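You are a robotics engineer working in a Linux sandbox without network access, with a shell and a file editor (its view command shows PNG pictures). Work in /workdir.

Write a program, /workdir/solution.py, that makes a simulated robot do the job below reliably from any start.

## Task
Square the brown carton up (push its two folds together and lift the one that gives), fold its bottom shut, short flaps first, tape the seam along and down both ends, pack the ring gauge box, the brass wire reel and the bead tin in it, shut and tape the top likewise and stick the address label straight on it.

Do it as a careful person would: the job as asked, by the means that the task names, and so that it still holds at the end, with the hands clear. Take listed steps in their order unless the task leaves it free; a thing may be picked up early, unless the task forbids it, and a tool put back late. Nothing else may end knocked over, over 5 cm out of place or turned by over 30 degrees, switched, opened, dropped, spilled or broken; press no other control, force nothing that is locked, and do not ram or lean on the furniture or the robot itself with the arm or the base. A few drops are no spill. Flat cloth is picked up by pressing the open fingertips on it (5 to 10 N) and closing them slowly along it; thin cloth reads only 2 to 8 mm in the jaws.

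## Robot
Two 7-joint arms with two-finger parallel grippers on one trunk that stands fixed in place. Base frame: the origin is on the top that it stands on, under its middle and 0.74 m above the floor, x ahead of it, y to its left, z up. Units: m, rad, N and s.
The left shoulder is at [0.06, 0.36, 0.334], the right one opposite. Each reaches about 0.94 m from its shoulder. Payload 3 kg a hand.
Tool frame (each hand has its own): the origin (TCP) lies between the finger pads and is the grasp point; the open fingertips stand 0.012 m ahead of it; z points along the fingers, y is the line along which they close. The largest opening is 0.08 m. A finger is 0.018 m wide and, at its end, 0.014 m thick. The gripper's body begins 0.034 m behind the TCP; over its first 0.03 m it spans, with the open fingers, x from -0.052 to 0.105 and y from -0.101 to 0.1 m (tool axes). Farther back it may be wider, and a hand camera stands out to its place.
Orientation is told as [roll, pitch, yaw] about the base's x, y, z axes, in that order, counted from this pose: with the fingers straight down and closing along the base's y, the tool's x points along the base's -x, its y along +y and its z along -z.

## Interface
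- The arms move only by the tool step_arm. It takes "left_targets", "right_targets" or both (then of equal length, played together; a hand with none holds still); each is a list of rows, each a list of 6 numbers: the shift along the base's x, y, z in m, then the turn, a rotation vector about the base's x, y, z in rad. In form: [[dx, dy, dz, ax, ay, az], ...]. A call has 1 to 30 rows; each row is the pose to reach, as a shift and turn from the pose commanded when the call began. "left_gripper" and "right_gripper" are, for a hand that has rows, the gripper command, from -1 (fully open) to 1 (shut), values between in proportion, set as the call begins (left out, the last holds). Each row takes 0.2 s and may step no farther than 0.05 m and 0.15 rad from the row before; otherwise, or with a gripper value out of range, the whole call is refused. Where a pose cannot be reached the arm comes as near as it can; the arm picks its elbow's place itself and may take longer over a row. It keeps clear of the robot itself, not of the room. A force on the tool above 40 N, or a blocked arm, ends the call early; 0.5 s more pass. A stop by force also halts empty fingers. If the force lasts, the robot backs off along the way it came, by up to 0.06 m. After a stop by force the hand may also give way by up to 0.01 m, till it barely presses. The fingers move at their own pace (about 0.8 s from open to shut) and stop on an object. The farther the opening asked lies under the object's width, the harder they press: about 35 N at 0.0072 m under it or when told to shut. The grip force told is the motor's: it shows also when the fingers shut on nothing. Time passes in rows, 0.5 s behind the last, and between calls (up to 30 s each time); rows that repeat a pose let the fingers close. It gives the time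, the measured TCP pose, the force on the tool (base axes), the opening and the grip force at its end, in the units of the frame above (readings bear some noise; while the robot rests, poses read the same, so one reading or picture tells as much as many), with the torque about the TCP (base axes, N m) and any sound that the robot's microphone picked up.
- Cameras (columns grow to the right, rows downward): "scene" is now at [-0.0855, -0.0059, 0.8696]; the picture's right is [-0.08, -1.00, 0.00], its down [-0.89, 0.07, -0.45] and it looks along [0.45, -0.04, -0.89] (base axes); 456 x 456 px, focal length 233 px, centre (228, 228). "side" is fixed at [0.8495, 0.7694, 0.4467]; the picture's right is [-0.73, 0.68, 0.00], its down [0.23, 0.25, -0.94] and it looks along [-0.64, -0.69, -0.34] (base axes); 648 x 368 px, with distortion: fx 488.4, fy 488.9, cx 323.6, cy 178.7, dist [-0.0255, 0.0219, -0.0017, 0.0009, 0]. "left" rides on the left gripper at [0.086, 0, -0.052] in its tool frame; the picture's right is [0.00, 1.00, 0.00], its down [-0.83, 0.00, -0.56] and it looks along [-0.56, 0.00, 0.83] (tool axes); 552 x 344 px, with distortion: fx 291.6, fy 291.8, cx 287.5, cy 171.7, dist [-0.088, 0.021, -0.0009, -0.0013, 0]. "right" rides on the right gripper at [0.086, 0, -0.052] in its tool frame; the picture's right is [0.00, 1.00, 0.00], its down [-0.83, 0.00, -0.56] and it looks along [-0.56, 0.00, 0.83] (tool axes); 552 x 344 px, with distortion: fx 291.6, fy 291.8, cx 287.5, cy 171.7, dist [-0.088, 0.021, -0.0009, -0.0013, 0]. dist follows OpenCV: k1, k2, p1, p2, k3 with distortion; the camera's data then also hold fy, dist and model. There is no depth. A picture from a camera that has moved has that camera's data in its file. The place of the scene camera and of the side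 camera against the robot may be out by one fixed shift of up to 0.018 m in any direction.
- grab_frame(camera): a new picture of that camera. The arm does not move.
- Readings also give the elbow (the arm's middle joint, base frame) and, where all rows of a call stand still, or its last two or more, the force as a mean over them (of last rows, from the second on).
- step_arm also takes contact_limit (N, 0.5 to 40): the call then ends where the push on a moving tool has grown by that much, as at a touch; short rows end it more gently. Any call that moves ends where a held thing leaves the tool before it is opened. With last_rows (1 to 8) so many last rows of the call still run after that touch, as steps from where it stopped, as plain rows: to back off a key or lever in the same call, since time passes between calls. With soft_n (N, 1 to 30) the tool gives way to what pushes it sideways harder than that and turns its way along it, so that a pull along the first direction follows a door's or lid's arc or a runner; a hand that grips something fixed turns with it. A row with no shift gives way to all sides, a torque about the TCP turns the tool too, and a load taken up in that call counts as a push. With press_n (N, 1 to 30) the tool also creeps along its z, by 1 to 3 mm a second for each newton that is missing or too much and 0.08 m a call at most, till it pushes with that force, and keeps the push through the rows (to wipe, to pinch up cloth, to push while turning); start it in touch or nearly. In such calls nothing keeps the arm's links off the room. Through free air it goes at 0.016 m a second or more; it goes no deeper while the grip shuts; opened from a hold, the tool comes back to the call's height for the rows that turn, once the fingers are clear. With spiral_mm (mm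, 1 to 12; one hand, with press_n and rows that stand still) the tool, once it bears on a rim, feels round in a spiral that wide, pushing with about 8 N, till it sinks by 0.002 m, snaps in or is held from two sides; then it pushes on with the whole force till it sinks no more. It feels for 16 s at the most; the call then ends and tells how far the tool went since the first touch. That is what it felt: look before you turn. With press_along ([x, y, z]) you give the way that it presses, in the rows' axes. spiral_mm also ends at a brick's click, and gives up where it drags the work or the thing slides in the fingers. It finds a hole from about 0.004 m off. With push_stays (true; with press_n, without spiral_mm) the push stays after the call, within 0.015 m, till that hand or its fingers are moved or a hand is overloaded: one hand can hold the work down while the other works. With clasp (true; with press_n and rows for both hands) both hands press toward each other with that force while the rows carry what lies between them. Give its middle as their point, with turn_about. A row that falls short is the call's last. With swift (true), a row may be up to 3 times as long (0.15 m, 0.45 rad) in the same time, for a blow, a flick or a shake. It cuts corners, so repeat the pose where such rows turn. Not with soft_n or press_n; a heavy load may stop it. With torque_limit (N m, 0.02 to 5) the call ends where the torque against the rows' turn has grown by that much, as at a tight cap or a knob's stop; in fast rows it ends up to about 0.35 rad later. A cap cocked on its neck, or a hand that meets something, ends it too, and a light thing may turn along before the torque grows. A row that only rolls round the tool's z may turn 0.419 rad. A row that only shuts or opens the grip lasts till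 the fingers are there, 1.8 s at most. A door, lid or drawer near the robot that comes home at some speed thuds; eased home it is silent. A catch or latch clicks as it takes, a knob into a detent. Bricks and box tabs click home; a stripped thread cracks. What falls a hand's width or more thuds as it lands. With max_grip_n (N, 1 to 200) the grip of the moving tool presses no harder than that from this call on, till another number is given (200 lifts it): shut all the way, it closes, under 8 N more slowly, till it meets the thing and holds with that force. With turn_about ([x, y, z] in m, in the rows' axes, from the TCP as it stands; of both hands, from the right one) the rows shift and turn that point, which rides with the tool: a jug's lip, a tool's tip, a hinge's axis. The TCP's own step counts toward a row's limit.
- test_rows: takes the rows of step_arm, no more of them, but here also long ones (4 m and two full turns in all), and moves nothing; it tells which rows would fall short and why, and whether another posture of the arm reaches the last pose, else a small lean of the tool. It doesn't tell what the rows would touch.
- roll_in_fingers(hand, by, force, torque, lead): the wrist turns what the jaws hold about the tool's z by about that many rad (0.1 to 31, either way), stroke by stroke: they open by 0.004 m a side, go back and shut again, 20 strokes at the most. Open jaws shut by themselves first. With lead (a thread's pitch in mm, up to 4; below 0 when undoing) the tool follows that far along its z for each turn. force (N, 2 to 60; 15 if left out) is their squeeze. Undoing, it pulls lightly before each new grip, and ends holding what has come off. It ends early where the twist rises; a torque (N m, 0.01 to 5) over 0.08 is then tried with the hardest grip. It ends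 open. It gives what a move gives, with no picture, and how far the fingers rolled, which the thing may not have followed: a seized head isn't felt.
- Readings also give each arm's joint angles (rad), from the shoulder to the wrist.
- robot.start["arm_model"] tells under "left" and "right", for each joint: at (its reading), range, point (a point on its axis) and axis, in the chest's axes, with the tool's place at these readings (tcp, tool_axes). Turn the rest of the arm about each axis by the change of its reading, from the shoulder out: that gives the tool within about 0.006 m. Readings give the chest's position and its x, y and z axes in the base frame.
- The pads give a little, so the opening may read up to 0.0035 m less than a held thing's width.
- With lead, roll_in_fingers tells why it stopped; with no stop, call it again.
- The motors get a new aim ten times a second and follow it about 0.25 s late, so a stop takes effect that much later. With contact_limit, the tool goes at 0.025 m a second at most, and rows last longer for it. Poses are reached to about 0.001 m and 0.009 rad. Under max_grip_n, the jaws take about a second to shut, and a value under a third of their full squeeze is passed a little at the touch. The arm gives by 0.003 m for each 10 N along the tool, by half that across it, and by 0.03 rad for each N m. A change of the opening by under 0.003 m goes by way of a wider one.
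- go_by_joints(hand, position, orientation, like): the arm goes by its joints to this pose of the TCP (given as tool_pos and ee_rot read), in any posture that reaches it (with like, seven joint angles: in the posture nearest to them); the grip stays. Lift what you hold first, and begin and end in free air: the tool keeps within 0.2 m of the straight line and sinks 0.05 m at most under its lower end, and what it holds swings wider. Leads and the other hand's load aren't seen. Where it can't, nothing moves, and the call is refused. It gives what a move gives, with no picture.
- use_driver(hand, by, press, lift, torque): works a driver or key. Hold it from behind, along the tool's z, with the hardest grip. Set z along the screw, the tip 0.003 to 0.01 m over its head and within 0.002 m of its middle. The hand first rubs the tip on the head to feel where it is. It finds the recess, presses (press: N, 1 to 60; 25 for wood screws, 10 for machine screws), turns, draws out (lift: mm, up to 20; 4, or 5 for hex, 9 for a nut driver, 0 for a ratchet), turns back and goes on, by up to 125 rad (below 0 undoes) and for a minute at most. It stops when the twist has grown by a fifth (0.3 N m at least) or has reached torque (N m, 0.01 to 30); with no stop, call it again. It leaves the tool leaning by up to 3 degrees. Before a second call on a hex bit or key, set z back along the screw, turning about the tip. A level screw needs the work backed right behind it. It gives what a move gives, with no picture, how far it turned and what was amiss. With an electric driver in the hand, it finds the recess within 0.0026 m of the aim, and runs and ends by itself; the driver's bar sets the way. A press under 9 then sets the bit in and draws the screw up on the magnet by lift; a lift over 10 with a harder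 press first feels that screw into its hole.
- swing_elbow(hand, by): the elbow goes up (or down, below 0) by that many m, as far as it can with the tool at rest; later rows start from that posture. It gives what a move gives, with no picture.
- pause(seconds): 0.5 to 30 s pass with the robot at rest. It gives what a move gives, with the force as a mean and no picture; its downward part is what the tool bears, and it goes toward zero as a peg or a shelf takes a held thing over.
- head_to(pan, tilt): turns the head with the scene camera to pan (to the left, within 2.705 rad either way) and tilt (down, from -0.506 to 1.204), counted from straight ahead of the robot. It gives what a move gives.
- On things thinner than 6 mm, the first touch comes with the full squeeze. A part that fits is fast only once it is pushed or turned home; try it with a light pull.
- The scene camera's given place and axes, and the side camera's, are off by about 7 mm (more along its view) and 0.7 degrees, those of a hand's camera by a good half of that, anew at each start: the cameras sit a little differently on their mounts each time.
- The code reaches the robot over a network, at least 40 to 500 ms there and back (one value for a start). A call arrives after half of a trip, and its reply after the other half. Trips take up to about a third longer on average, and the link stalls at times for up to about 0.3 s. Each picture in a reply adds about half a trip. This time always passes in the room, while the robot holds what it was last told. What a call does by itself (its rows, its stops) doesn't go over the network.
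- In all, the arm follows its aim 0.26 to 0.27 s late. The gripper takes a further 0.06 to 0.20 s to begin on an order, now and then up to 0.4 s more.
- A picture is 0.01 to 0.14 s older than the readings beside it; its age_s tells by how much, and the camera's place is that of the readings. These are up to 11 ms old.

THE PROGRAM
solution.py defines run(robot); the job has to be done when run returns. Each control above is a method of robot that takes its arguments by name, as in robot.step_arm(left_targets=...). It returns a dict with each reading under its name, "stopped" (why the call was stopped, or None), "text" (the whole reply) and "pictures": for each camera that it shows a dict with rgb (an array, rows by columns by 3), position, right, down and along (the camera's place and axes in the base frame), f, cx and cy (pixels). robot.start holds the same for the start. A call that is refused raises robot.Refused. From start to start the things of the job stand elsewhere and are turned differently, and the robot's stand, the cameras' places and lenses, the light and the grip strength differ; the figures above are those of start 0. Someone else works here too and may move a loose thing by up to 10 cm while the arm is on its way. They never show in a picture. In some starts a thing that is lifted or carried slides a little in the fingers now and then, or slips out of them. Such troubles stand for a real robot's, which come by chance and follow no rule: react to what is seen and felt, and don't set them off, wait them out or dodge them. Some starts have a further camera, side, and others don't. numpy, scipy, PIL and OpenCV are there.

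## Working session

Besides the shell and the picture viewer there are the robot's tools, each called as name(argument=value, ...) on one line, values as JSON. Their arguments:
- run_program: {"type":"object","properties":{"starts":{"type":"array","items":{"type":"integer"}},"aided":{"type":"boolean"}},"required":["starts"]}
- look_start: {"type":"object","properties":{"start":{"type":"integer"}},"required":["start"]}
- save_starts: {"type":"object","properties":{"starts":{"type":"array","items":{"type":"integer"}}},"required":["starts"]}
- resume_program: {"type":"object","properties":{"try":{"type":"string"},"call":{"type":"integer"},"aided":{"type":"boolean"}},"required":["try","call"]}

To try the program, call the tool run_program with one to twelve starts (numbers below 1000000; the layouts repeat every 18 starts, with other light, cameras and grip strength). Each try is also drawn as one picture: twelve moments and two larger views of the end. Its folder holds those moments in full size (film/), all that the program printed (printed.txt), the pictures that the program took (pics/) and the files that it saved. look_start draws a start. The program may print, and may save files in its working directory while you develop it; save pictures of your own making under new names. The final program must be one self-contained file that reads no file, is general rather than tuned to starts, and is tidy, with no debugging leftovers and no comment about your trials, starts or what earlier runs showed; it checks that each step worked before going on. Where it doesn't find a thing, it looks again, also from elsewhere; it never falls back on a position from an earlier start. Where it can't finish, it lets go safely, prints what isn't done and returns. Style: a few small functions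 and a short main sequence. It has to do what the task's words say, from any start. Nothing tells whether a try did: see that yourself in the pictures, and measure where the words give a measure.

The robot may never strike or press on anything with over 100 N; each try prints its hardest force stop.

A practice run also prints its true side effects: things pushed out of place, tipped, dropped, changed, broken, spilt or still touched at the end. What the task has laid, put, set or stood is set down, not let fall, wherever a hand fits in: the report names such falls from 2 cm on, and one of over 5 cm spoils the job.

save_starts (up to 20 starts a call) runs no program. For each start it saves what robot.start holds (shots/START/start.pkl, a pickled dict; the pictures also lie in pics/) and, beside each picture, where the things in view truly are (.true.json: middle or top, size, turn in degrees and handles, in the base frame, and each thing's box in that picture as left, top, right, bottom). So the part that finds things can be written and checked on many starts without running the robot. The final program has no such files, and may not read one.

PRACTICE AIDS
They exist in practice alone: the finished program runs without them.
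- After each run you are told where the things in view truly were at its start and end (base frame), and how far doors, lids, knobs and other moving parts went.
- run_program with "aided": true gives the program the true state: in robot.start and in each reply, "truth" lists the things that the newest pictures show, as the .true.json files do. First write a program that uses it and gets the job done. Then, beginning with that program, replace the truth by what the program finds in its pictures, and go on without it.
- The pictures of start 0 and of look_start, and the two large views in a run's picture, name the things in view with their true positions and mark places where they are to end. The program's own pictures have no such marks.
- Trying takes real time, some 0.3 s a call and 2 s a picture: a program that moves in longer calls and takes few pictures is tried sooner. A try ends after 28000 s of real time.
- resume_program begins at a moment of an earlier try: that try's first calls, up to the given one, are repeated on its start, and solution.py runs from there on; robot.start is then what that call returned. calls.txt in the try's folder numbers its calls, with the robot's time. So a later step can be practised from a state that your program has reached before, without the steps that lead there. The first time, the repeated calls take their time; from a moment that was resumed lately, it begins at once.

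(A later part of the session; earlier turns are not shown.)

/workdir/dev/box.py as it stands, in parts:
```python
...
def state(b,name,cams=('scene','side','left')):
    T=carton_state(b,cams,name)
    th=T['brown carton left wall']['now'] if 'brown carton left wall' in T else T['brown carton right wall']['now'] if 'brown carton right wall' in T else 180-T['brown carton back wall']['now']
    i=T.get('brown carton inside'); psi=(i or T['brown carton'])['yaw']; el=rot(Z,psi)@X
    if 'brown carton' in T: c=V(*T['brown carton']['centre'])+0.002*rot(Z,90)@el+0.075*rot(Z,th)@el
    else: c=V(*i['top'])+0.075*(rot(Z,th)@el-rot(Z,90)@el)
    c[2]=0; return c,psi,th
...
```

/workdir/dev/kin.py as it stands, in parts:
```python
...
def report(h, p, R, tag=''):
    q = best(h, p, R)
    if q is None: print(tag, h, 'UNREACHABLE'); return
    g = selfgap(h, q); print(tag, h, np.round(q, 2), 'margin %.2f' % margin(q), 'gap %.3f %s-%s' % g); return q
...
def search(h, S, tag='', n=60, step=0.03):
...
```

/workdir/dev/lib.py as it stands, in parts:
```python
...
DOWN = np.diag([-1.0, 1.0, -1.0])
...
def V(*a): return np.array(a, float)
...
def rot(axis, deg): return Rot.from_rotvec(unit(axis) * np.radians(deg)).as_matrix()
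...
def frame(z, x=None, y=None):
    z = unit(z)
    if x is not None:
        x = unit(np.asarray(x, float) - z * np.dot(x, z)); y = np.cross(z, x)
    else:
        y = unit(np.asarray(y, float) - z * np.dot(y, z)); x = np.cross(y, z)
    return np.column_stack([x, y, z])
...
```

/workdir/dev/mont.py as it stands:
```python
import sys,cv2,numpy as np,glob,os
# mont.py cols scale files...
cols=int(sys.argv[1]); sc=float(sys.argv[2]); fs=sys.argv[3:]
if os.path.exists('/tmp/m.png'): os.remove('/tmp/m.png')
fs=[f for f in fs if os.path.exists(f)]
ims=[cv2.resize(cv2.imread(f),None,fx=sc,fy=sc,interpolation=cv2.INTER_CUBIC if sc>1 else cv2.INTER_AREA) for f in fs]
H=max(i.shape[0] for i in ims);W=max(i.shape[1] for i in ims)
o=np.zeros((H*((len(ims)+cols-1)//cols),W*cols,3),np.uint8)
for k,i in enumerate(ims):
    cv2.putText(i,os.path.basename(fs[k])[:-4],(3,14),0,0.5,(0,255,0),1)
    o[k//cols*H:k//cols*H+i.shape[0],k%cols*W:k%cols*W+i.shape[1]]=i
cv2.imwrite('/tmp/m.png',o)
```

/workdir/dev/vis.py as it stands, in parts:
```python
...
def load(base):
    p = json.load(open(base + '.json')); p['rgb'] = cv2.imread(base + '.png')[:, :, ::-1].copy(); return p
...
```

View /tmp/m.png

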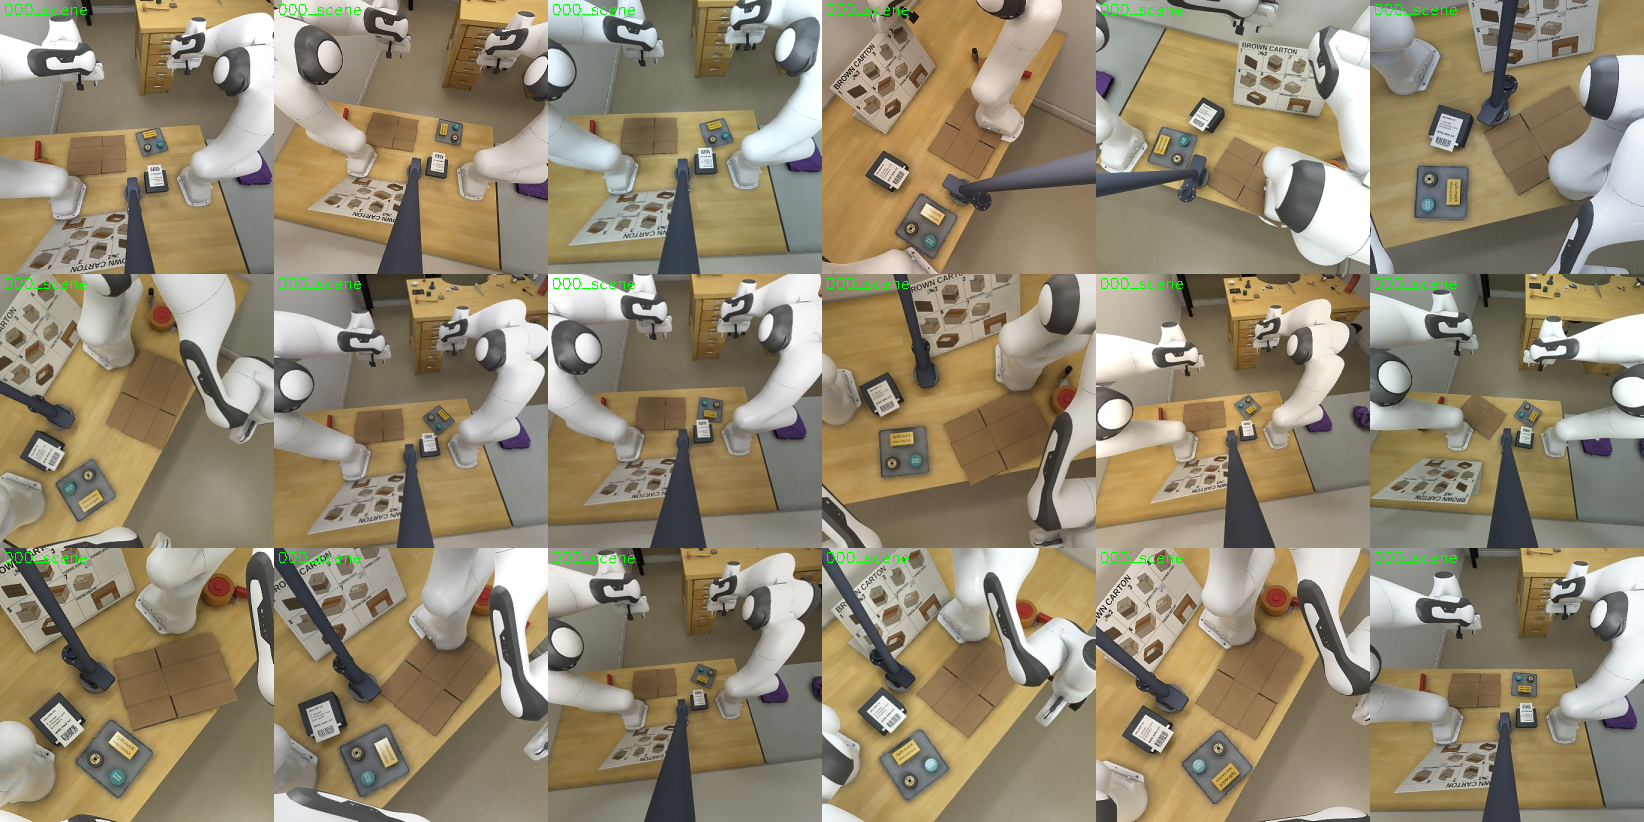

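```bash
cd /workdir; export PYTHONPATH=$PYTHONPATH:/workdir/dev; cat > /tmp/k1.py <<'E'
from kin import *
# lower flap grip + stand up
for edge in (0.41,0.31):
  tip=max(edge+0.036,0.402); cx=min(0.30,edge-0.088)
  for yaw in (20,30):
    for cam in (-1,1):
        R0=rot(Z,-yaw)@frame(-X,x=cam*Y)
        g=V(tip-0.008,0.16,0.002); e=V(cx+0.077,0.16,0.246)
        S=[(g-0.035*R0[:,2],R0),(g,R0)]+[(g+(e-g)*V(a/90,0,0)+V(0,0,0.02+0.246*np.sin(np.radians(a))),rot(Y,-a)@R0) for a in (0,20,45,70,90)]+[(e,rot(Y,-90)@R0)]
        search('right',S,f'edge {edge} yaw {yaw} cam {cam}')
print('flip b')
for tip,cx in ((0.406,0.30),(0.38,0.222)):
  for yaw in (0,20):
    R0=rot(Z,-yaw)@frame(-X,x=-Y); g=V(tip-0.01,0.08,0.156); e=V(cx-0.077,0.08,0.17)
    S=[(g-0.035*R0[:,2],R0),(g,R0)]+[(g+(e-g)*V(a/90,0,0)+V(0,0,0.1*min(1,a/30)+0.01),rot(Y,-a)@R0) for a in (0,20,45,70,90)]+[(e,rot(Y,-90)@R0)]
    search('right',S,f'tip {tip} yaw {yaw}')
print('flip a')
for cx,ex in ((0.30,0.28),(0.222,0.26)):
  for l0 in (110,120):
    for h,s in (('left',1),('right',-1)):
        cl=lambda p,ph,y=0.1216:(p+V(0,s*y,0),rot(Y,ph)@rot(X,-s*20)@frame(-Z,x=s*Y))
        q=V(cx+0.058,0.125,0.126); e=V(ex,0.125,0.136)
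        search(h,[cl(q+V(0.08,0,0.02),l0,0.15),cl(q,l0)]+[cl(e+V(0.03,0,0.065),l0-a) for a in (10,50,90)]+[cl(e,l0-90)],f'cx {cx} l0 {l0}')
for h,s in (('left',1),('right',-1)): report(h,V(0.48,s*0.36,0.33),DOWN,'park')
E
python /tmp/k1.py; tail -n 12 runs/026_start7/calls.txt | cut -c1-200; nproc
```

```text
edge 0.41 yaw 20 cam -1 r 0
edge 0.41 yaw 20 cam 1 r 0
edge 0.41 yaw 30 cam -1 r 4 0.19 -0.046 l7 table [ 0.7  1.5 -0.3  0.8  1.5  2.  -0.8] [ 1.7  0.2 -0.7  2.2  0.9  0.5 -1.3]
edge 0.41 yaw 30 cam 1 r 0
edge 0.31 yaw 20 cam -1 r 4 0.15 -0.046 l7 table [ 0.7  1.6 -0.3  0.7  1.4  2.1 -0.8] [ 1.9  0.1 -0.7  2.3  0.5  0.5 -0.8]
edge 0.31 yaw 20 cam 1 r 0
edge 0.31 yaw 30 cam -1 r 5 0.38 -0.046 l7 table [ 0.5  1.3  0.1  1.1  1.1  1.8 -0.9] [ 1.   0.1  0.2  2.4  0.7  0.3 -1.1]
edge 0.31 yaw 30 cam 1 r 0
flip b
tip 0.406 yaw 0 r 6 0.5 0.073 cam l5b [ 0.5  1.2  0.1  0.9  0.8  2.3 -0.8] [ 1.   0.   0.2  2.5 -0.   0.6 -0.3]
tip 0.406 yaw 20 r 9 0.37 0.091 cam l5b [ 0.5  0.9  0.1  1.4  1.   2.  -0.9] [ 0.9  0.   0.4  2.7  0.6  0.2 -0.9]
tip 0.38 yaw 0 r 8 0.47 0.067 hand pole [ 0.6  1.1  0.   1.1  0.8  2.3 -0.9] [ 1.1 -0.   0.2  2.6  0.   0.6 -0.2]
tip 0.38 yaw 20 r 9 0.3 0.044 l6 pole [ 0.4  0.9  0.2  1.6  0.9  1.9 -0.9] [ 0.7 -0.1  0.8  2.7  0.7  0.1 -0.7]
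flip a
cx 0.3 l0 110 l 17 0.1 -0.002 l5b l2 [ 0.7  1.3 -0.9  1.5  0.6  2.8 -1.9] [ 2.2  1.1 -1.8  2.9  1.3  1.6 -2.2]
cx 0.3 l0 110 r 9 0.41 -0.001 l7 table [ 0.2  1.1  0.2  1.5  0.9  2.2 -0.8] [ 0.6  0.   0.4  2.6  0.9  0.6 -1.4]
cx 0.3 l0 120 l 23 0.21 -0.038 l7 table [ 0.7  1.4 -0.8  1.4  0.5  2.9 -2. ] [ 2.   1.2 -1.7  2.8  1.2  1.9 -2.2]
cx 0.3 l0 120 r 7 0.48 -0.038 l7 table [ 0.2  1.1  0.2  1.5  1.   2.3 -0.7] [ 0.6  0.1  0.3  2.6  0.9  0.8 -1.4]
cx 0.222 l0 110 l 9 0.01 -0.002 l5b l2 [-0.7  1.   0.6  2.   0.2  2.1 -0.8] [-0.6 -0.7  1.1  3.   1.1  1.3 -2.1]
cx 0.222 l0 110 r 12 0.37 -0.001 l7 table [ 0.4  0.9  0.1  1.8  1.   2.2 -1. ] [ 0.8  0.   0.2  2.7  1.   0.6 -1.4]
cx 0.222 l0 120 l 24 0.18 -0.038 l7 table [ 0.9  1.4 -0.9  1.8  0.4  2.8 -2.3] [ 2.1  1.5 -1.7  2.9  1.3  2.1 -2.3]
cx 0.222 l0 120 r 12 0.44 -0.038 l7 table [ 0.3  1.   0.1  1.8  1.   2.2 -0.9] [ 0.7  0.1  0.2  2.6  1.   0.8 -1.4]
park left [-0.06 -0.38  0.06  2.48  0.02  1.05 -0.02] margin 0.56 gap 0.096 hand-l5b
park right [-0.06 -0.38  0.06  2.48  0.02  1.05 -0.02] margin 0.56 gap 0.096 hand-l5b
259 511.6 s step_arm
260 515.4 s step_arm
261 515.7 s grab_frame
262 516.2 s grab_frame
263 521.7 s step_arm
264 524.6 s step_arm
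265 529.1 s step_arm
266 529.5 s grab_frame
267 530.0 s grab_frame
268 532.2 s step_arm
269 533.7 s step_arm
270 534.1 s grab_frame
2
```

```bash
cd /workdir; ls dev; cat runs/026_start7/calls.txt | head -5; grep -h "" runs/026_start7/printed.txt | head -20 | cut -c1-400; python - <<'E'
import pickle
s=pickle.load(open('shots/7/start.pkl','rb'))
print([k for k in s]); print(s['text'][:1500]); print({k:(v if k!='rgb' else v.shape) for k,v in s['pictures']['left'].items()})
E
```

```text
__pycache__
box.py
crop.py
fit.py
geo.py
kin.py
lib.py
mont.py
vis.py
1 5.4 s step_arm
2 7.8 s step_arm
3 10.9 s step_arm
4 12.5 s step_arm
5 12.9 s grab_frame
[2]  R p=[0.4964 -0.0151 0.1156] r=[0.09 1.57 0.09] F=[0.9 -0.5 -0.7] T=[0.0 -0.03 -0.01] o=0.0402 q=[0.4 1.5 0.2 0.5 0.7 2.5 0.8]  right hand out of reach, approached as far as the arm can: row 8 (row 8: the arm is stretched; short by 0.011 m and 0.052 rad)
[3]  R p=[0.4963 -0.0149 0.1156] r=[0.32 1.57 0.32] F=[-0.1 -0.9 -0.3] T=[-0.01 0.02 0.0] o=0.0001 q=[0.4 1.5 0.2 0.5 0.7 2.5 0.8]  
[4]  R p=[0.3081 0.0075 0.2378] r=[0.02 0.2 0.0] F=[0.3 -1.2 -0.2] T=[0.03 0.01 0.0] o=0.0009 q=[0.9 -0.1 0.1 2.5 0.2 0.9 0.8] stopped in row 24 (right hand): passed its limit at 49 N 
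   CARTON hang backb=90 backt=1 back=90 frontb=90 frontt=0 leftt=0 left=90 rightt=1 right=90 None None
[7]  R p=[0.2747 0.0048 0.1889] r=[0.02 0.2 0.0] F=[0.3 0.0 0.2] T=[-0.01 -0.02 -0.01] o=0.0 q=[0.9 -0.1 0.1 2.6 0.3 0.8 0.8] stopped in row 2 (right hand): changed by as much as was asked 
   CARTON up backt=1 rightt=1 right=90 ([0.136, 0.108, 0.052], 89.0, 90) ([0.212, 0.107, 0.008], 89.0)
[('ring gauge box', [0.085, 0.045, 0.03], -154.0), ('brass wire reel', [0.05, 0.05, 0.026], -154.0), ('bead tin', [0.047, 0.047, 0.028], -154.0), ('address label', [0.076, 0.114, 0.0], 90.0), ('red tape gun', [0.307, 0.125, 0.058], -170.0), ('picking tray', [0.18, 0.18, 0.012], -154.0)]
[12]  L p=[0.285 -0.2005 0.0248] r=[0.0 0.26 0.0] F=[0.6 -0.9 0.7] T=[0.03 -0.02 -0.01] o=0.0744 q=[-1.3 -1.0 2.3 1.8 1.1 1.1 0.5]  
[13]  L p=[0.2859 -0.2001 0.0245] r=[0.0 0.26 0.0] F=[0.0 -0.1 -0.3] T=[-0.01 0.01 -0.02] o=0.049 q=[-1.3 -1.0 2.3 1.8 1.1 1.1 0.5]  
[14]  L p=[0.2116 0.1079 0.1497] r=[0.0 0.26 0.0] F=[-0.1 -0.8 -0.6] T=[0.01 -0.04 -0.01] o=0.049 q=[-0.0 -0.6 1.1 2.9 0.9 1.0 0.3]  
[17]  L p=[0.2119 0.1078 0.15] r=[0.0 0.26 0.0] F=[0.0 0.6 0.5] T=[0.05 0.01 -0.01] o=0.0702 q=[-0.0 -0.6 1.1 2.9 0.9 1.0 0.3]  heard: thud
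[18]  L p=[0.2427 0.1076 0.2506] r=[0.0 0.26 0.0] F=[0.0 0.2 -0.1] T=[0.02 -0.01 -0.02] o=0.0702 q=[0.0 -0.8 0.8 2.7 0.7 1.3 0.3]  
['stopped', 'text', 'time', 'left_tool_pos', 'left_ee_rot', 'left_contact_force', 'left_torque', 'left_opening', 'left_grasp_force', 'left_joint angles', 'left_elbow', 'right_tool_pos', 'right_ee_rot', 'right_contact_force', 'right_torque', 'right_opening', 'right_grasp_force', 'right_joint angles', 'right_elbow', 'chest position', 'chest axes', 'head pan, tilt', 'pictures', 'arm_model']
time: 0.0
left_tool_pos: [0.578, 0.1639, 0.3018]
left_ee_rot: [0.0, 0.0, 0.0]
left_contact_force: [-0.4, 0.0, 0.1]
left_torque: [0.02, 0.01, -0.01]
left_opening: 0.0802
left_grasp_force: 0.1
left_joint angles: [0.239, 0.049, 0.124, 2.089, -0.007, 1.004, 0.368]
left_elbow: [0.1513, 0.3269, 0.6474]
right_tool_pos: [0.6944, -0.3601, 0.241]
right_ee_rot: [0.0, 0.0, 0.0]
right_contact_force: [0.2, 0.0, 1.0]
right_torque: [0.01, 0.01, 0.03]
right_opening: 0.0799
right_grasp_force: 0.1
right_joint angles: [0.012, 0.349, -0.012, 1.84, 0.005, 0.953, -0.003]
right_elbow: [0.2432, -0.3565, 0.604]
chest position: [0.0, -0.0001, 0.3339]
chest axes: [[1.0, 0.0, 0.0], [0.0, 1.0, 0.0], [0.0, 0.0, 1.0]]
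head pan, tilt: [-0.087, 1.105]
{'position': array([0.4921, 0.1636, 0.3543]), 'right': array([ 4.e-04,  1.e+00, -4.e-04]), 'down': array([ 8.268e-01, -1.000e-04,  5.626e-01]), 'along': array([ 5.626e-01, -6.000e-04, -8.268e-01]), 'f': 291.6, 'cx': 287.5, 'cy': 171.7, 'fy': 291.8, 'dist': array([-0.088 ,  0.021 , -0.0009, -0.0013,  0.    ]), 'model': 'radial', 'age_s': 0.104, 'rgb': (344, 552, 3)}
```

```bash
cd /workdir; grep -h -o -E "(the (left|right) (arm|hand|tool)[^.;]{0,120}|out of reach[^.;]{0,100}|heard: [a-z ]*|stopped[^.;]{0,100})" runs/*/printed.txt | sed 's/[0-9.]\+/N/g' | sort | uniq -c | sort -rn | head -30; python dev/mont.py 2 1 shots/7/pics/000_left.png shots/7/pics/000_side.png
```

```text
     14 stopped in row N (right hand): passed its limit at N N 
     10 heard: rip 
      8 stopped in row N (left hand): changed by as much as was asked 
      6 stopped in row N (left hand): passed its limit at N N 
      6 out of reach, approached as far as the arm can: row N (row N: joint N at its end (N is at the shoulder)
      6 heard: rip
      5 stopped in row N (right hand): passed its limit at N N (hand on the other arm) 
      4 stopped in row N (right hand): changed by as much as was asked 
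      4 stopped in row N (left hand): the force on the tool changed by as much as was asked
      2 stopped in row N (right hand): the force on the tool passed its limit at N N (the readings are from after 
      2 stopped in row N (left hand): the force on the tool changed 
      2 stopped (right hand): the force on the tool passed its limit at N N (the readings are from after the stop)
      1 stopped': None, 'text': "left hand would fall short: row N (row N: the arm would meet the robot's body
      1 stopped', 'text', 'time', 'left_tool_pos', 'left_ee_rot', 'left_contact_force', 'left_torque', 'left_openin
      1 out of reach, approached as far as the arm can: row N (row N: the arm is stretched
      1 heard: thud
      1 heard: snap 
```

```bash
mkdir -p /workdir/src; cd /workdir; cat > src/10_core.py <<'E'
"""Squares a flat carton up, shuts and tapes its bottom, packs it, shuts and tapes its top and labels it.

Poses are 4 x 4 matrices in the base frame; lengths are in m and angles in degrees.
"""
import cv2
import numpy as np
from scipy.optimize import least_squares
from scipy.spatial.transform import Rotation

LONG, WIDE, WALL, FLAP, CARD = 0.21, 0.15, 0.101, 0.075, 0.004
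X, Y, Z = np.eye(3)
DOWN = np.diag([-1.0, 1.0, -1.0, 1.0])
SIDE = {'left': 1, 'right': -1}
OPEN = 0.08
PARK_JOINTS = [-0.06, -0.38, 0.06, 2.48, 0.02, 1.05, -0.02]


class Trouble(Exception):
    """A step did not work."""


def require(condition, message):
    if not condition:
        raise Trouble(message)


# ---------------------------------------------------------------- geometry

def sin(angle):
    return np.sin(np.radians(angle))


def cos(angle):
    return np.cos(np.radians(angle))


def at(x=0.0, y=0.0, z=0.0):
    pose = np.eye(4)
    pose[:3, 3] = x, y, z
    return pose


def spin(vector):
    """The turn by a rotation vector given in degrees."""
    pose = np.eye(4)
    pose[:3, :3] = Rotation.from_rotvec(np.radians(vector)).as_matrix()
    return pose


def rx(angle):
    return spin(angle * X)


def ry(angle):
    return spin(angle * Y)


def rz(angle):
    return spin(angle * Z)


def inv(pose):
    return np.linalg.inv(pose)


def place(pose):
    return pose[:3, 3]


def heading(pose):
    return np.degrees(np.arctan2(pose[1, 0], pose[0, 0]))


def apart(a, b):
    """Distance and angle between two poses."""
    turn = Rotation.from_matrix(a[:3, :3].T @ b[:3, :3]).magnitude()
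    return np.linalg.norm(place(a) - place(b)), np.degrees(turn)


def tool(x=0.0, y=0.0, z=0.0, roll=0, pitch=0, yaw=0):
    """Fingers down, twisted by yaw, then leaned with the wrist toward +x (pitch) and toward -y (roll)."""
    return at(x, y, z) @ rx(roll) @ ry(pitch) @ rz(yaw) @ DOWN


def raised(pose, height):
    return at(z=height) @ pose


def backed(pose, distance):
    return pose @ at(z=-distance)


def touching(point, normal, turn, opening=0.0):
    """The tool pose, turned as given, whose fingertips touch a plane at that point."""
    side = np.clip(-6 * turn[:3, :3].T @ normal, -1, 1)
    return at(*point) @ turn @ at(-0.009 * side[0], -(0.014 + opening / 2) * side[1], -0.012)


def unwound(hand, pose):
    """Place, lean and twist of a tool pose; the twist is counted within the range of that hand's wrist."""
    axis = np.cross(-Z, pose[:3, 2])
    lean = axis / max(np.linalg.norm(axis), 1e-9) * np.degrees(np.arccos(np.clip(-pose[2, 2], -1, 1)))
    middle = -70 * SIDE[hand]
    twist = (heading(spin(-lean) @ pose @ DOWN) - middle + 180) % 360 - 180 + middle
    return np.r_[place(pose), lean, twist]


def wound(vector):
    return at(*vector[:3]) @ spin(vector[3:6]) @ rz(vector[6]) @ DOWN


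# ---------------------------------------------------------------- the robot

class Rig:
    """The robot, moved by absolute poses."""

    def __init__(self, robot):
        self.robot = robot
        self.state = robot.start

    def call(self, control, **arguments):
        self.state = getattr(self.robot, control)(**arguments)

    def pose(self, hand):
        turn = Rotation.from_euler('xyz', self.state[hand + '_ee_rot']).as_rotvec()
        return at(*self.state[hand + '_tool_pos']) @ spin(np.degrees(turn)) @ DOWN

    def force(self, hand):
        return np.array(self.state[hand + '_contact_force'])

    def opening(self, hand):
        return self.state[hand + '_opening']

    def aim(self, hand):
        """The commanded pose: the measured one without what the arm gives under its load."""
        pose, force = self.pose(hand), self.force(hand)
        give = 0.00015 * (force + pose[:3, 2] * (force @ pose[:3, 2]))
        return at(*-give) @ pose

    def rows(self, paths, step, swing):
        """One call's rows toward the waypoints; those that it reaches are taken off the paths."""
        start = {hand: self.aim(hand) for hand in paths}
        last = {hand: unwound(hand, start[hand]) for hand in paths}
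        rows = {hand: [] for hand in paths}
        count = 0
        while all(paths.values()):
            way = {hand: 0 * last[hand] if path[0] is None else unwound(hand, path[0]) - last[hand]
                   for hand, path in paths.items()}
            parts = 1 + int(max(max(np.linalg.norm(w[:3]) / step, (np.linalg.norm(w[3:6]) + abs(w[6])) / swing)
                                for w in way.values()))
            for _ in range(parts):
                ahead = {hand: wound(last[hand] + way[hand] / parts) for hand in paths}
                if count == 30 or any(apart(ahead[hand], start[hand])[1] > 160 for hand in paths):
                    return rows, last
                count += 1
                for hand in paths:
                    last[hand] = last[hand] + way[hand] / parts
                    turn = Rotation.from_matrix(ahead[hand][:3, :3] @ start[hand][:3, :3].T).as_rotvec()
                    rows[hand].append(np.r_[place(ahead[hand]) - place(start[hand]), turn].tolist())
            for path in paths.values():
                path.pop(0)
        return rows, last

    def move(self, left=None, right=None, grip=None, step=0.04, swing=7.5, **options):
        """Moves the hands through their waypoints (None holds still for a row); False if a touch ended it."""
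        paths = {hand: list(path) for hand, path in (('left', left), ('right', right)) if path is not None}
        longest = max(map(len, paths.values()))
        for path in paths.values():
            path += [None] * (longest - len(path))
        if grip is not None:
            openings = grip if isinstance(grip, dict) else dict.fromkeys(paths, grip)
            options.update({hand + '_gripper': 1 - 2 * opening / OPEN for hand, opening in openings.items()})
        while all(paths.values()):
            rows, ends = self.rows(paths, step, swing)
            self.call('step_arm', **{hand + '_targets': rows[hand] for hand in rows}, **options)
            if self.state['stopped']:
                require('as was asked' in self.state['stopped'], 'a move was ' + self.state['stopped'])
                return False
            for hand in paths:
                distance, angle = apart(self.pose(hand), wound(ends[hand]))
                require('press_n' in options or (distance < 0.012 and angle < 5), f'the {hand} hand fell short')
        return True

    def go(self, hand, *path, **options):
        return self.move(**{hand: path}, **options)

    def grip(self, hand, opening, **options):
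        self.go(hand, *[None] * 5, grip=opening, **options)
        return self.opening(hand)

    def posture(self, hand, pose, joints):
        """Goes to a pose nearby in the arm's posture nearest to these joint angles."""
        angles = Rotation.from_matrix((pose @ DOWN)[:3, :3]).as_euler('xyz')
        self.call('go_by_joints', hand=hand, position=place(pose).tolist(), orientation=angles.tolist(), like=joints)

    def park(self, *hands):
        poses = {hand: tool(0.48, 0.36 * SIDE[hand], 0.33) for hand in hands}
        self.move(**{hand: [pose] for hand, pose in poses.items()}, grip=OPEN)
        for hand in hands:
            if np.abs(np.subtract(self.state[hand + '_joint angles'], PARK_JOINTS)).max() > 0.25:
                self.posture(hand, poses[hand], PARK_JOINTS)

    def picture(self, camera):
        return self.robot.grab_frame(camera=camera)['pictures'][camera]


E
cat > src/20_sight.py <<'E'
# ---------------------------------------------------------------- sight

CAMERA = at(0.086, 0, -0.052) @ ry(-34.2) @ rz(90)


def viewpoint(target, distance, roll=0, pitch=0, yaw=0):
    """The tool pose whose camera looks at the target from that far, leaned and twisted as in tool()."""
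    return tool(*target, roll, pitch, yaw) @ at(z=-distance) @ rz(90) @ inv(CAMERA)


E
cat > src/30_square.py <<'E'
# ---------------------------------------------------------------- squaring up
# The frame of the flat carton lies on its right fold, with x toward the bottom flaps and y toward the left fold.

FLAP_TIP = WALL / 2 + FLAP


def survey(rig):
    rig.move(left=[viewpoint((0.25, 0.3, 0), 0.45, pitch=10)], right=[viewpoint((0.22, -0.1, 0), 0.45, pitch=10)],
             grip=OPEN)
    rig.edge = see_edge(rig)
    rig.spot = at(min(0.30, rig.edge - 0.088), 0.135)


def look_at_flat(rig):
    rig.move(left=[viewpoint((0.27, 0.22, 0), 0.4, pitch=10)], right=[viewpoint((0.22, -0.1, 0), 0.45, pitch=10)])
    return see_flat(rig)


def drag_to_edge(rig):
    """Slides the flat carton under two fingertips until its bottom flaps stand over the table's edge."""
    goal = at(max(rig.edge + 0.037, 0.405) - FLAP_TIP, 0.03)
    press = tool(0, 0.14, 0.023, yaw=90)
    for _ in range(5):
        flat = look_at_flat(rig)
        distance, angle = apart(flat, goal)
        if distance < 0.006 and angle < 2.5:
            return flat
        rig.move(left=[tool(0.48, 0.4, 0.33)], right=[raised(flat @ press, 0.12), raised(flat @ press, 0.02)], grip=OPEN)
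        rig.go('right', flat @ press, step=0.005)
        rig.go('right', *[None] * 6, goal @ press, step=0.012, swing=3, press_n=8)
        rig.go('right', raised(goal @ press, 0.12))
    raise Trouble('the flat carton does not slide to the edge')


def at_left_fold(flat, shear):
    """The left fingers against the left fold of a carton opened by that angle."""
    fold = WIDE * cos(shear) if shear < 90 else 0.135 * cos(shear)
    height = max(0.0165, np.interp(shear, [25, 50], [WIDE, 0.135]) * sin(shear) + np.interp(shear, [25, 50], [0.011, 0.016])
                 + CARD * max(0, -cos(shear)))
    return flat @ tool(0.01, LONG + fold + CARD * sin(shear) + 0.014, height, pitch=27)


def squeeze(rig, flat):
    """Pushes the two folds together and lifts the left one; gives the carton's frame as the fingers felt it."""
    stop, fold = flat @ tool(0, -0.009, 0.0138, yaw=90), at_left_fold(flat, 0)
    wide = [at(*0.012 * flat[:3, 1]) @ fold, at(*-0.012 * flat[:3, 1]) @ stop]
    rig.move(left=[raised(wide[0], 0.12), raised(wide[0], 0.015)], right=[raised(wide[1], 0.12), raised(wide[1], 0.015)], grip=0)
    rig.move(left=[wide[0]], right=[wide[1]], step=0.004)
    rig.move(left=[None] * 12, right=[None], clasp=True, press_n=20)
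    felt = (inv(flat) @ (rig.pose('left') + rig.pose('right') - fold - stop) / 2)[1, 3]
    flat = flat @ at(y=felt)
    for shears, force in ((range(2, 15, 2), 20), (range(14, 27, 2), 10)):
        offset = (place(rig.aim('left')) - place(at_left_fold(flat, shears[0]))) * (1, 1, 0)
        rig.move(left=[at(*offset) @ at_left_fold(flat, shear) for shear in shears], right=[None], clasp=True, press_n=force)
    rig.move(left=[at_left_fold(flat, shear) for shear in range(28, 53, 3)] + [None] * 15, right=[flat @ tool(0, -0.009, 0.0138, yaw=90)])
    rig.go('left', *[at_left_fold(flat, shear) for shear in range(48, 23, -4)])
    return flat


def flap_grip(flat):
    """The right hand, level, at the free edge of the lower long flap."""
    return flat @ at(FLAP_TIP - 0.005, 0.12, CARD / 2) @ rz(-30) @ tool(pitch=90, yaw=90)


def open_fully(rig, flat):
    """Holds the lower flap and pushes the left fold past square, so that the walls spring back to square."""
    grip = flap_grip(flat)
    rig.go('right', flat @ tool(0, -0.02, 0.08, yaw=90), flat @ tool(0.16, -0.02, 0.15, pitch=30, yaw=90),
           raised(backed(grip, 0.04), 0.12), grip=0.02)
    rig.posture('right', raised(backed(grip, 0.04), 0.08), [0.6, 1.3, -0.1, 1.0, 1.3, 1.9, -0.8])
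    rig.go('right', backed(grip, 0.035), step=0.02)
    rig.go('right', grip, step=0.008)
    require(rig.grip('right', 0) > 0.0003, 'the lower flap is not in the fingers')
    rig.go('left', *[at_left_fold(flat, shear) for shear in range(25, 131, 4)], at_left_fold(flat, 130))
    rig.call('pause', seconds=10)
    rig.go('left', *[at_left_fold(flat, shear) for shear in range(124, 79, -6)])
    rig.go('left', raised(at(y=0.03) @ rig.pose('left'), 0.05), tool(0.48, 0.4, 0.33))


def stand_up(rig, lying, upright, lift):
    """Turns the carton that the right hand holds by a flap from one pose to the other and sets it down."""
    held = inv(lying) @ rig.pose('right')
    start, end = lying @ held, upright @ held
    path = []
    for part in (0, 0.1, 0.2, 0.35, 0.5, 0.75, 1):
        pose = wound(unwound('right', start) * (1 - part) + unwound('right', end) * part)
        pose[2, 3] = lift(90 * part)
        path.append(pose)
    rig.go('right', *path, raised(end, 0.008), step=0.025, swing=5)
    rig.go('right', raised(end, -0.004), step=0.002, contact_limit=3)


def square_up(rig):
    flat = squeeze(rig, drag_to_edge(rig))
    open_fully(rig, flat)
    upright = rig.spot @ at(WIDE / 2 + CARD, -LONG / 2, FLAP_TIP) @ ry(-90)
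    stand_up(rig, flat, upright, lambda turned: 0.03 + 0.246 * sin(turned))
    rig.grip('right', 0.03)
    rig.go('right', backed(rig.pose('right'), 0.06))
    rig.park('left', 'right')


E
cat > src/90_main.py <<'E'
STEPS = [survey, square_up]
E
cat > dev/aid.py <<'E'
"""dev hook: logging, phases, truth"""
import numpy as np, pickle, json, traceback, cv2, os, time
np.set_printoptions(precision=4, suppress=True, linewidth=200)
class Spy:
    def __init__(s, robot, n0): s.r = robot; s.n = n0; s.start = robot.start; s.Refused = robot.Refused; s.truth = {}; s.tag = ''; s.last = robot.start
    def __getattr__(s, name):
        def f(**k):
            try: r = getattr(s.r, name)(**k)
            except Exception as e:
                open('log.txt', 'a').write(f'REFUSED {name} {e}\n'); raise
            s.n += 1
            if name == 'grab_frame':
                c = k['camera']; s.truth.update({t['name']: t for t in r.get('truth', [])})
                pickle.dump({'pic': r['pictures'][c], 'truth': r.get('truth'), 'state': {a: b for a, b in s.last.items() if a not in ('pictures', 'truth', 'arm_model')}}, open(f'p{s.n:03d}_{s.tag}_{c}.pkl', 'wb'))
                open('log.txt', 'a').write(f'[{s.n}] pic {c}\n')
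            elif 'left_tool_pos' in r:
                s.last = r
                hs = [h for h in ('left', 'right') if h + '_targets' in k or k.get('hand') == h] or ['left', 'right']
                ex = ' '.join(l[:160] for l in r['text'].split('\n') if not l.startswith(('left_', 'right_', 'time', 'chest', 'head pan', 'left joints allow', 'right joints allow', 'stops so far', 'stopped', 'truth')))
                why = (r['stopped'] or '').split(';')[0].replace('the force on the tool ', '').replace(' (the readings are from after the stop)', '')[:90]
                for h in hs:
                    g = lambda key, n: np.round(r[h + key], n).tolist()
                    open('log.txt', 'a').write(f"[{s.n}] {name[:2]}{len(k.get(h+'_targets',[]))} {h[0].upper()} p={g('_tool_pos',4)} F={g('_contact_force',1)} T={g('_torque',1)} o={r[h+'_opening']} q={g('_joint angles',1)} {why} {ex}\n".replace(', ', ' '))
            return r
        return f
def truth(rig, cams=('scene', 'left', 'right')):
    rig.robot.truth = {}
    for c in cams:
        if c in ('left', 'right', 'scene') or rig.has_side: rig.picture(c)
    return rig.robot.truth
def brief(T):
    s = ' '.join(f"{n[13:].replace(' flap','').replace('bottom','b').replace('top','t').replace(' wall','W').replace(' ','')}={t['now']:.0f}" for n, t in sorted(T.items()) if 'now' in t)
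    c = T.get('brown carton'); i = T.get('brown carton inside')
    return f"{s} {c and (c['centre'], c['yaw'], c['tilt'])} {i and (i['top'], i['yaw'])}"
def peek(rig, tag='', cams=('scene', 'side')):
    T = truth(rig, cams); m = f'   [{rig.robot.n}] {tag} {brief(T)}'; print(m); open('log.txt', 'a').write(m + '\n'); return T
def wrap(G, first=None, last=None, mem=None, fake=()):
    at, rz = G['at'], G['rz']
    def see_edge(rig):
        truth(rig, ('left', 'right')); k = int(os.getcwd().split('start')[-1]) % 18
        return {9: .42, 6: .39, 11: .37, 16: .375, 12: .34, 13: .31}.get(k, .41)
    def see_flat(rig):
        c = peek(rig, 'flat', ('left',))['brown carton']
        return at(*c['centre'][:2]) @ rz(c['yaw'] - 90) @ at(y=-0.105)
    def see_standing(rig, *a, **k):
        T = peek(rig, 'standing', ('left', 'right', 'scene', 'side'))
        th = [T[f'brown carton {w} wall']['now'] for w in ('left', 'right') if f'brown carton {w} wall' in T]; th = th[0] if th else 90
        i = T.get('brown carton inside'); c = T.get('brown carton')
        if i: P = at(*i['top'][:2]) @ rz((i['yaw'] % 180) - 90)
        else:
            P = at(*c['centre'][:2]) @ rz((c['yaw'] % 180) - 90); P = P @ at(-0.077 * np.sign(P[0, 3] - rig.spot[0, 3]))
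        return P @ at(y=0.075 * np.cos(np.radians(th)))
    def see_gun(rig, *a):
        t = truth(rig, ('left',))['red tape gun']; return at(*t['centre']) @ rz(t['yaw'] + 180) @ at(-0.142, 0.0455)
    def see_item(rig, name, *a):
        t = truth(rig, ('right',))[name]; return at(*t['centre']) @ rz(t['yaw'])
    def see_label(rig, *a):
        t = truth(rig, ('right',))['address label']; return at(*t['centre']) @ rz(t['yaw'] - 90)
    for k, v in list(locals().items()):
        if k.startswith('see_') and (k not in G or k in fake): G[k] = v
    G['peek'] = peek; G['truth'] = truth
    def run(robot):
        m = pickle.load(open(mem, 'rb')) if mem else {'n': 0, 'vars': {}}
        spy = Spy(robot, m['n']); rig = G['Rig'](spy); rig.has_side = 'side' in robot.start.get('pictures', {}); rig.__dict__.update(m['vars'])
        steps = G['STEPS']; names = [f.__name__ for f in steps]
        try:
            for f in steps[names.index(first) if first else 0: names.index(last) + 1 if last else None]:
                pickle.dump({'n': spy.n, 'vars': {k: v for k, v in rig.__dict__.items() if k not in ('robot', 'state')}}, open(f'mem_{f.__name__}.pkl', 'wb'))
                spy.tag = f.__name__; print(f'== {f.__name__} at call {spy.n}'); open('log.txt', 'a').write(f'== {f.__name__}\n'); f(rig)
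            pickle.dump({'n': spy.n, 'vars': {k: v for k, v in rig.__dict__.items() if k not in ('robot', 'state')}}, open('mem_end.pkl', 'wb')); print('== end at call', spy.n)
        except Exception as e:
            print(f'FAILED at call {spy.n}:', repr(e)[:300], ' <- '.join(f'{f.name}:{f.lineno}' for f in traceback.extract_tb(e.__traceback__)[::-1][:5]))
        peek(rig, 'final')
    return run
E
cat > dev/mk.py <<'E'
"""mk.py [first last memrun memphase] -> solution.py with dev hook ; mk.py final -> plain"""
import sys,glob,pickle
a=sys.argv[1:]; src=''.join(open(f).read() for f in sorted(glob.glob('/workdir/src/*.py')))
if a[:1]!=['final']:
    fake=tuple(x for x in a if x.startswith('see_')); a=[None if x=='-' else x for x in a if x not in fake]+[None]*4; mem=None
    if a[2]:
        d=glob.glob(f'/workdir/runs/{a[2]}_*')[0]; mem=f'{d}/mem_{a[3] or a[0]}.pkl'; print('resume',d.split('/')[-1],pickle.load(open(mem,'rb'))['n'])
    src+=f"\nimport sys; sys.path.insert(0,'/workdir/dev'); import aid\nrun=aid.wrap(globals(),{a[0]!r},{a[1]!r},{mem!r},{fake!r})\n"
open('/workdir/solution.py','w').write(src); compile(src,'s','exec')
E
python dev/mk.py; python - <<'E'
import sys; sys.path.insert(0,'/workdir/src')
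G={}; exec(open('/workdir/src/10_core.py').read()+open('/workdir/src/20_sight.py').read(),G)
import numpy as np; np.set_printoptions(precision=3,suppress=True)
print(G['CAMERA']); P=G['viewpoint']((0.25,0.3,0),0.45,pitch=10); print(P, P@G['CAMERA'])
E
```

```text
[[ 0.    -0.827 -0.562  0.086]
 [ 1.     0.     0.     0.   ]
 [ 0.    -0.562  0.827 -0.052]
 [ 0.     0.     0.     1.   ]]
[[-0.717 -0.    -0.697  0.354]
 [ 0.     1.     0.     0.3  ]
 [ 0.697 -0.    -0.717  0.346]
 [ 0.     0.     0.     1.   ]] [[-0.     0.985 -0.174  0.328]
 [ 1.     0.     0.     0.3  ]
 [ 0.    -0.174 -0.985  0.443]
 [ 0.     0.     0.     1.   ]]
```

run_program(starts=[7,13], aided=true)

```text
start 7: the program ran to its end; ended at 116 s after 41 calls; force stops 0; side effects: none; picture: runs/027_start7/film.png
truly, at the start (base frame, m): brown carton middle [0.254, 0.135, 0.002], turned 90.0 degrees; ring gauge box middle [0.279, -0.278, 0.019], turned -148.0 degrees; brown carton inside top [0.299, 0.135, 0.079], turned 90.0 degrees; brass wire reel middle [0.27, -0.184, 0.017], turned -148.0 degrees; bead tin middle [0.197, -0.229, 0.018], turned -148.0 degrees; address label middle [0.08, -0.13, 0.075], turned 90.0 degrees; brown carton front bottom flap middle [0.343, 0.135, 0.002], turned to 0.0 degrees (shut 90.0, open 0.0); brown carton left bottom flap middle [0.339, 0.105, 0.008], turned to 0.0 degrees (shut 90.0, open 0.0); brown carton back bottom flap middle [0.343, 0.285, 0.011], turned to 0.0 degrees (shut 90.0, open 0.0); brown carton left wall middle [0.254, 0.105, 0.008], turned to 2.0 degrees (shut 90.0, open 0.0)
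truly, at the end (base frame, m): brown carton middle [0.379, 0.138, 0.127], turned 90.0 degrees; ring gauge box middle [0.279, -0.278, 0.019], turned -148.0 degrees; brown carton inside top [0.302, 0.138, 0.171], turned 90.0 degrees; brass wire reel middle [0.27, -0.184, 0.017], turned -148.0 degrees; bead tin middle [0.197, -0.229, 0.018], turned -148.0 degrees; address label middle [0.08, -0.13, 0.075], turned 90.0 degrees; brown carton right bottom flap middle [0.352, 0.313, 0.211], turned to -0.0 degrees (shut 90.0, open 0.0); brown carton back bottom flap middle [0.321, 0.278, 0.215], turned to 0.0 degrees (shut 90.0, open 0.0); brown carton front bottom flap middle [0.38, 0.138, 0.215], turned to -1.3 degrees (shut 90.0, open 0.0); brown carton back wall middle [0.321, 0.278, 0.127], turned to 158.8 degrees (shut 90.0, open 0.0); brown carton left bottom flap middle [0.348, 0.102, 0.211], turned to 0.1 degrees (shut 90.0, open 0.0); brown carton back top flap middle [0.321, 0.278, 0.038], turned to 0.1 degrees (shut 90.0, open 0.0); brown carton left wall middle [0.348, 0.102, 0.127], turned to 21.2 degrees (shut 90.0, open 0.0); brown carton front top flap middle [0.379, 0.138, 0.038], turned to 0.1 degrees (shut 90.0, open 0.0); brown carton left top flap middle [0.348, 0.102, 0.042], turned to 0.0 degrees (shut 90.0, open 0.0); picking tray middle [0.255, -0.24, 0.006], turned -148.0 degrees
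truly, parts that move: brown carton front bottom flap turns from 90 (shut) to 0 (open) degrees: 0 at the start, -1.6 to 0.1 on the way, -1.3 at the end; brown carton left bottom flap turns from 90 (shut) to 0 (open) degrees: 0 at the start, 0 to 0.1 on the way, 0.1 at the end; brown carton back bottom flap turns from 90 (shut) to 0 (open) degrees: 0 at the start, 0 to 0 on the way, 0 at the end; brown carton left wall turns from 90 (shut) to 0 (open) degrees: 2 at the start, 2 to 49.9 on the way, 21.2 at the end; brown carton back wall turns from 90 (shut) to 0 (open) degrees: 178 at the start, 130.1 to 178 on the way, 158.8 at the end; brown carton back top flap turns from 90 (shut) to 0 (open) degrees: 0 at the start, 0 to 0.1 on the way, 0.1 at the end; brown carton left top flap turns from 90 (shut) to 0 (open) degrees: 0 at the start, 0 to 0 on the way, 0 at the end; brown carton front top flap turns from 90 (shut) to 0 (open) degrees: 0 at the start, 0 to 0.2 on the way, 0.1 at the end
== survey at call 0
== square_up at call 3
   [5] flat backb=0 backt=0 backW=178 frontb=0 frontt=0 leftb=0 leftt=0 leftW=2 ([0.254, 0.135, 0.002], 90.0, 0) ([0.299, 0.135, 0.079], 90.0)
   [11] flat backb=0 backt=0 backW=178 frontb=0 frontt=0 leftb=0 leftt=0 leftW=2 ([0.315, 0.137, 0.002], 90.0, 0) ([0.36, 0.137, 0.079], 90.0)
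   [17] flat backb=0 backt=0 backW=178 frontb=0 frontt=0 leftb=0 leftt=0 leftW=2 ([0.32, 0.137, 0.002], 91.0, 0) ([0.365, 0.137, 0.079], 91.0)
== end at call 39
   [41] final backb=0 backt=0 backW=159 frontb=-1 frontt=0 leftb=0 leftt=0 leftW=21 rightb=-0 ([0.379, 0.138, 0.127], 90.0, 90) ([0.302, 0.138, 0.171], 90.0)

start 13: the program ran to its end; ended at 34 s after 19 calls; force stops 1, the hardest at 50 N; side effects: none; picture: runs/027_start13/film.png
truly, at the start (base frame, m): brown carton middle [0.153, 0.143, 0.002], turned 96.0 degrees; ring gauge box middle [0.213, -0.097, 0.019], turned -18.0 degrees; brown carton inside top [0.197, 0.148, 0.079], turned 96.0 degrees; brass wire reel middle [0.147, -0.165, 0.017], turned -18.0 degrees; bead tin middle [0.228, -0.192, 0.018], turned -18.0 degrees; address label middle [0.008, -0.171, 0.075], turned 67.0 degrees; brown carton front bottom flap middle [0.241, 0.153, 0.002], turned to 0.0 degrees (shut 90.0, open 0.0); brown carton left bottom flap middle [0.241, 0.122, 0.008], turned to 0.0 degrees (shut 90.0, open 0.0); brown carton back bottom flap middle [0.225, 0.302, 0.011], turned to 0.0 degrees (shut 90.0, open 0.0); brown carton left wall middle [0.156, 0.113, 0.008], turned to 2.0 degrees (shut 90.0, open 0.0); brown carton back wall middle [0.136, 0.292, 0.011], turned to 178.0 degrees (shut 90.0, open 0.0)
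truly, at the end (base frame, m): brown carton middle [0.275, 0.13, 0.002], turned 90.0 degrees; ring gauge box middle [0.213, -0.097, 0.019], turned -18.0 degrees; brown carton inside top [0.32, 0.13, 0.079], turned 90.0 degrees; brass wire reel middle [0.147, -0.165, 0.017], turned -18.0 degrees; bead tin middle [0.228, -0.192, 0.018], turned -18.0 degrees; address label middle [0.008, -0.171, 0.075], turned 67.0 degrees; brown carton left wall middle [0.276, 0.1, 0.008], turned to 2.0 degrees (shut 90.0, open 0.0); brown carton left bottom flap middle [0.36, 0.1, 0.008], turned to 0.2 degrees (shut 90.0, open 0.0); brown carton left top flap middle [0.191, 0.099, 0.009], turned to -0.8 degrees (shut 90.0, open 0.0); brown carton back wall middle [0.274, 0.28, 0.011], turned to 178.0 degrees (shut 90.0, open 0.0); brown carton front bottom flap middle [0.364, 0.131, 0.002], turned to -0.0 degrees (shut 90.0, open 0.0); brown carton front top flap middle [0.187, 0.129, 0.002], turned to 1.0 degrees (shut 90.0, open 0.0); brown carton back bottom flap middle [0.363, 0.28, 0.011], turned to 0.2 degrees (shut 90.0, open 0.0); brown carton back top flap middle [0.186, 0.279, 0.011], turned to 0.5 degrees (shut 90.0, open 0.0); picking tray middle [0.199, -0.14, 0.006], turned -18.0 degrees; red tape gun middle [0.101, 0.552, 0.029], turned -179.0 degrees
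truly, parts that move: brown carton front bottom flap turns from 90 (shut) to 0 (open) degrees: 0 at the start, 0 to 0.1 on the way, -0 at the end; brown carton left bottom flap turns from 90 (shut) to 0 (open) degrees: 0 at the start, 0 to 0.2 on the way, 0.2 at the end; brown carton back bottom flap turns from 90 (shut) to 0 (open) degrees: 0 at the start, 0 to 0.2 on the way, 0.2 at the end; brown carton left wall turns from 90 (shut) to 0 (open) degrees: 2 at the start, 2 to 10.3 on the way, 2 at the end; brown carton back wall turns from 90 (shut) to 0 (open) degrees: 178 at the start, 169.7 to 178 on the way, 178 at the end; brown carton left top flap turns from 90 (shut) to 0 (open) degrees: 0 at the start, -5.1 to 0 on the way, -0.8 at the end; brown carton front top flap turns from 90 (shut) to 0 (open) degrees: 0 at the start, 0 to 5.9 on the way, 1 at the end; brown carton back top flap turns from 90 (shut) to 0 (open) degrees: 0 at the start, 0 to 10.6 on the way, 0.5 at the end
== survey at call 0
== square_up at call 3
   [5] flat backb=0 backt=0 backW=178 frontb=0 frontt=0 leftb=0 leftt=0 leftW=2 ([0.153, 0.143, 0.002], 96.0, 0) ([0.197, 0.148, 0.079], 96.0)
   [11] flat backb=0 backt=0 backW=178 frontb=0 frontt=0 leftb=0 leftt=0 leftW=2 ([0.275, 0.135, 0.002], 91.0, 0) ([0.32, 0.136, 0.079], 91.0)
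FAILED at call 17: Trouble('a move was stopped in row 3 (left hand): the force on the tool passed its limit at 50 N (the readings are from after the stop); the commanded pose is now the measured one') require:24 <- move:177 <- squeeze:271 <- square_up:310 <- run:69
   [19] final backb=0 backt=0 backW=178 frontb=-0 frontt=1 leftb=0 leftt=-1 leftW=2 ([0.275, 0.13, 0.002], 90.0, 0) ([0.32, 0.13, 0.079], 90.0)
```

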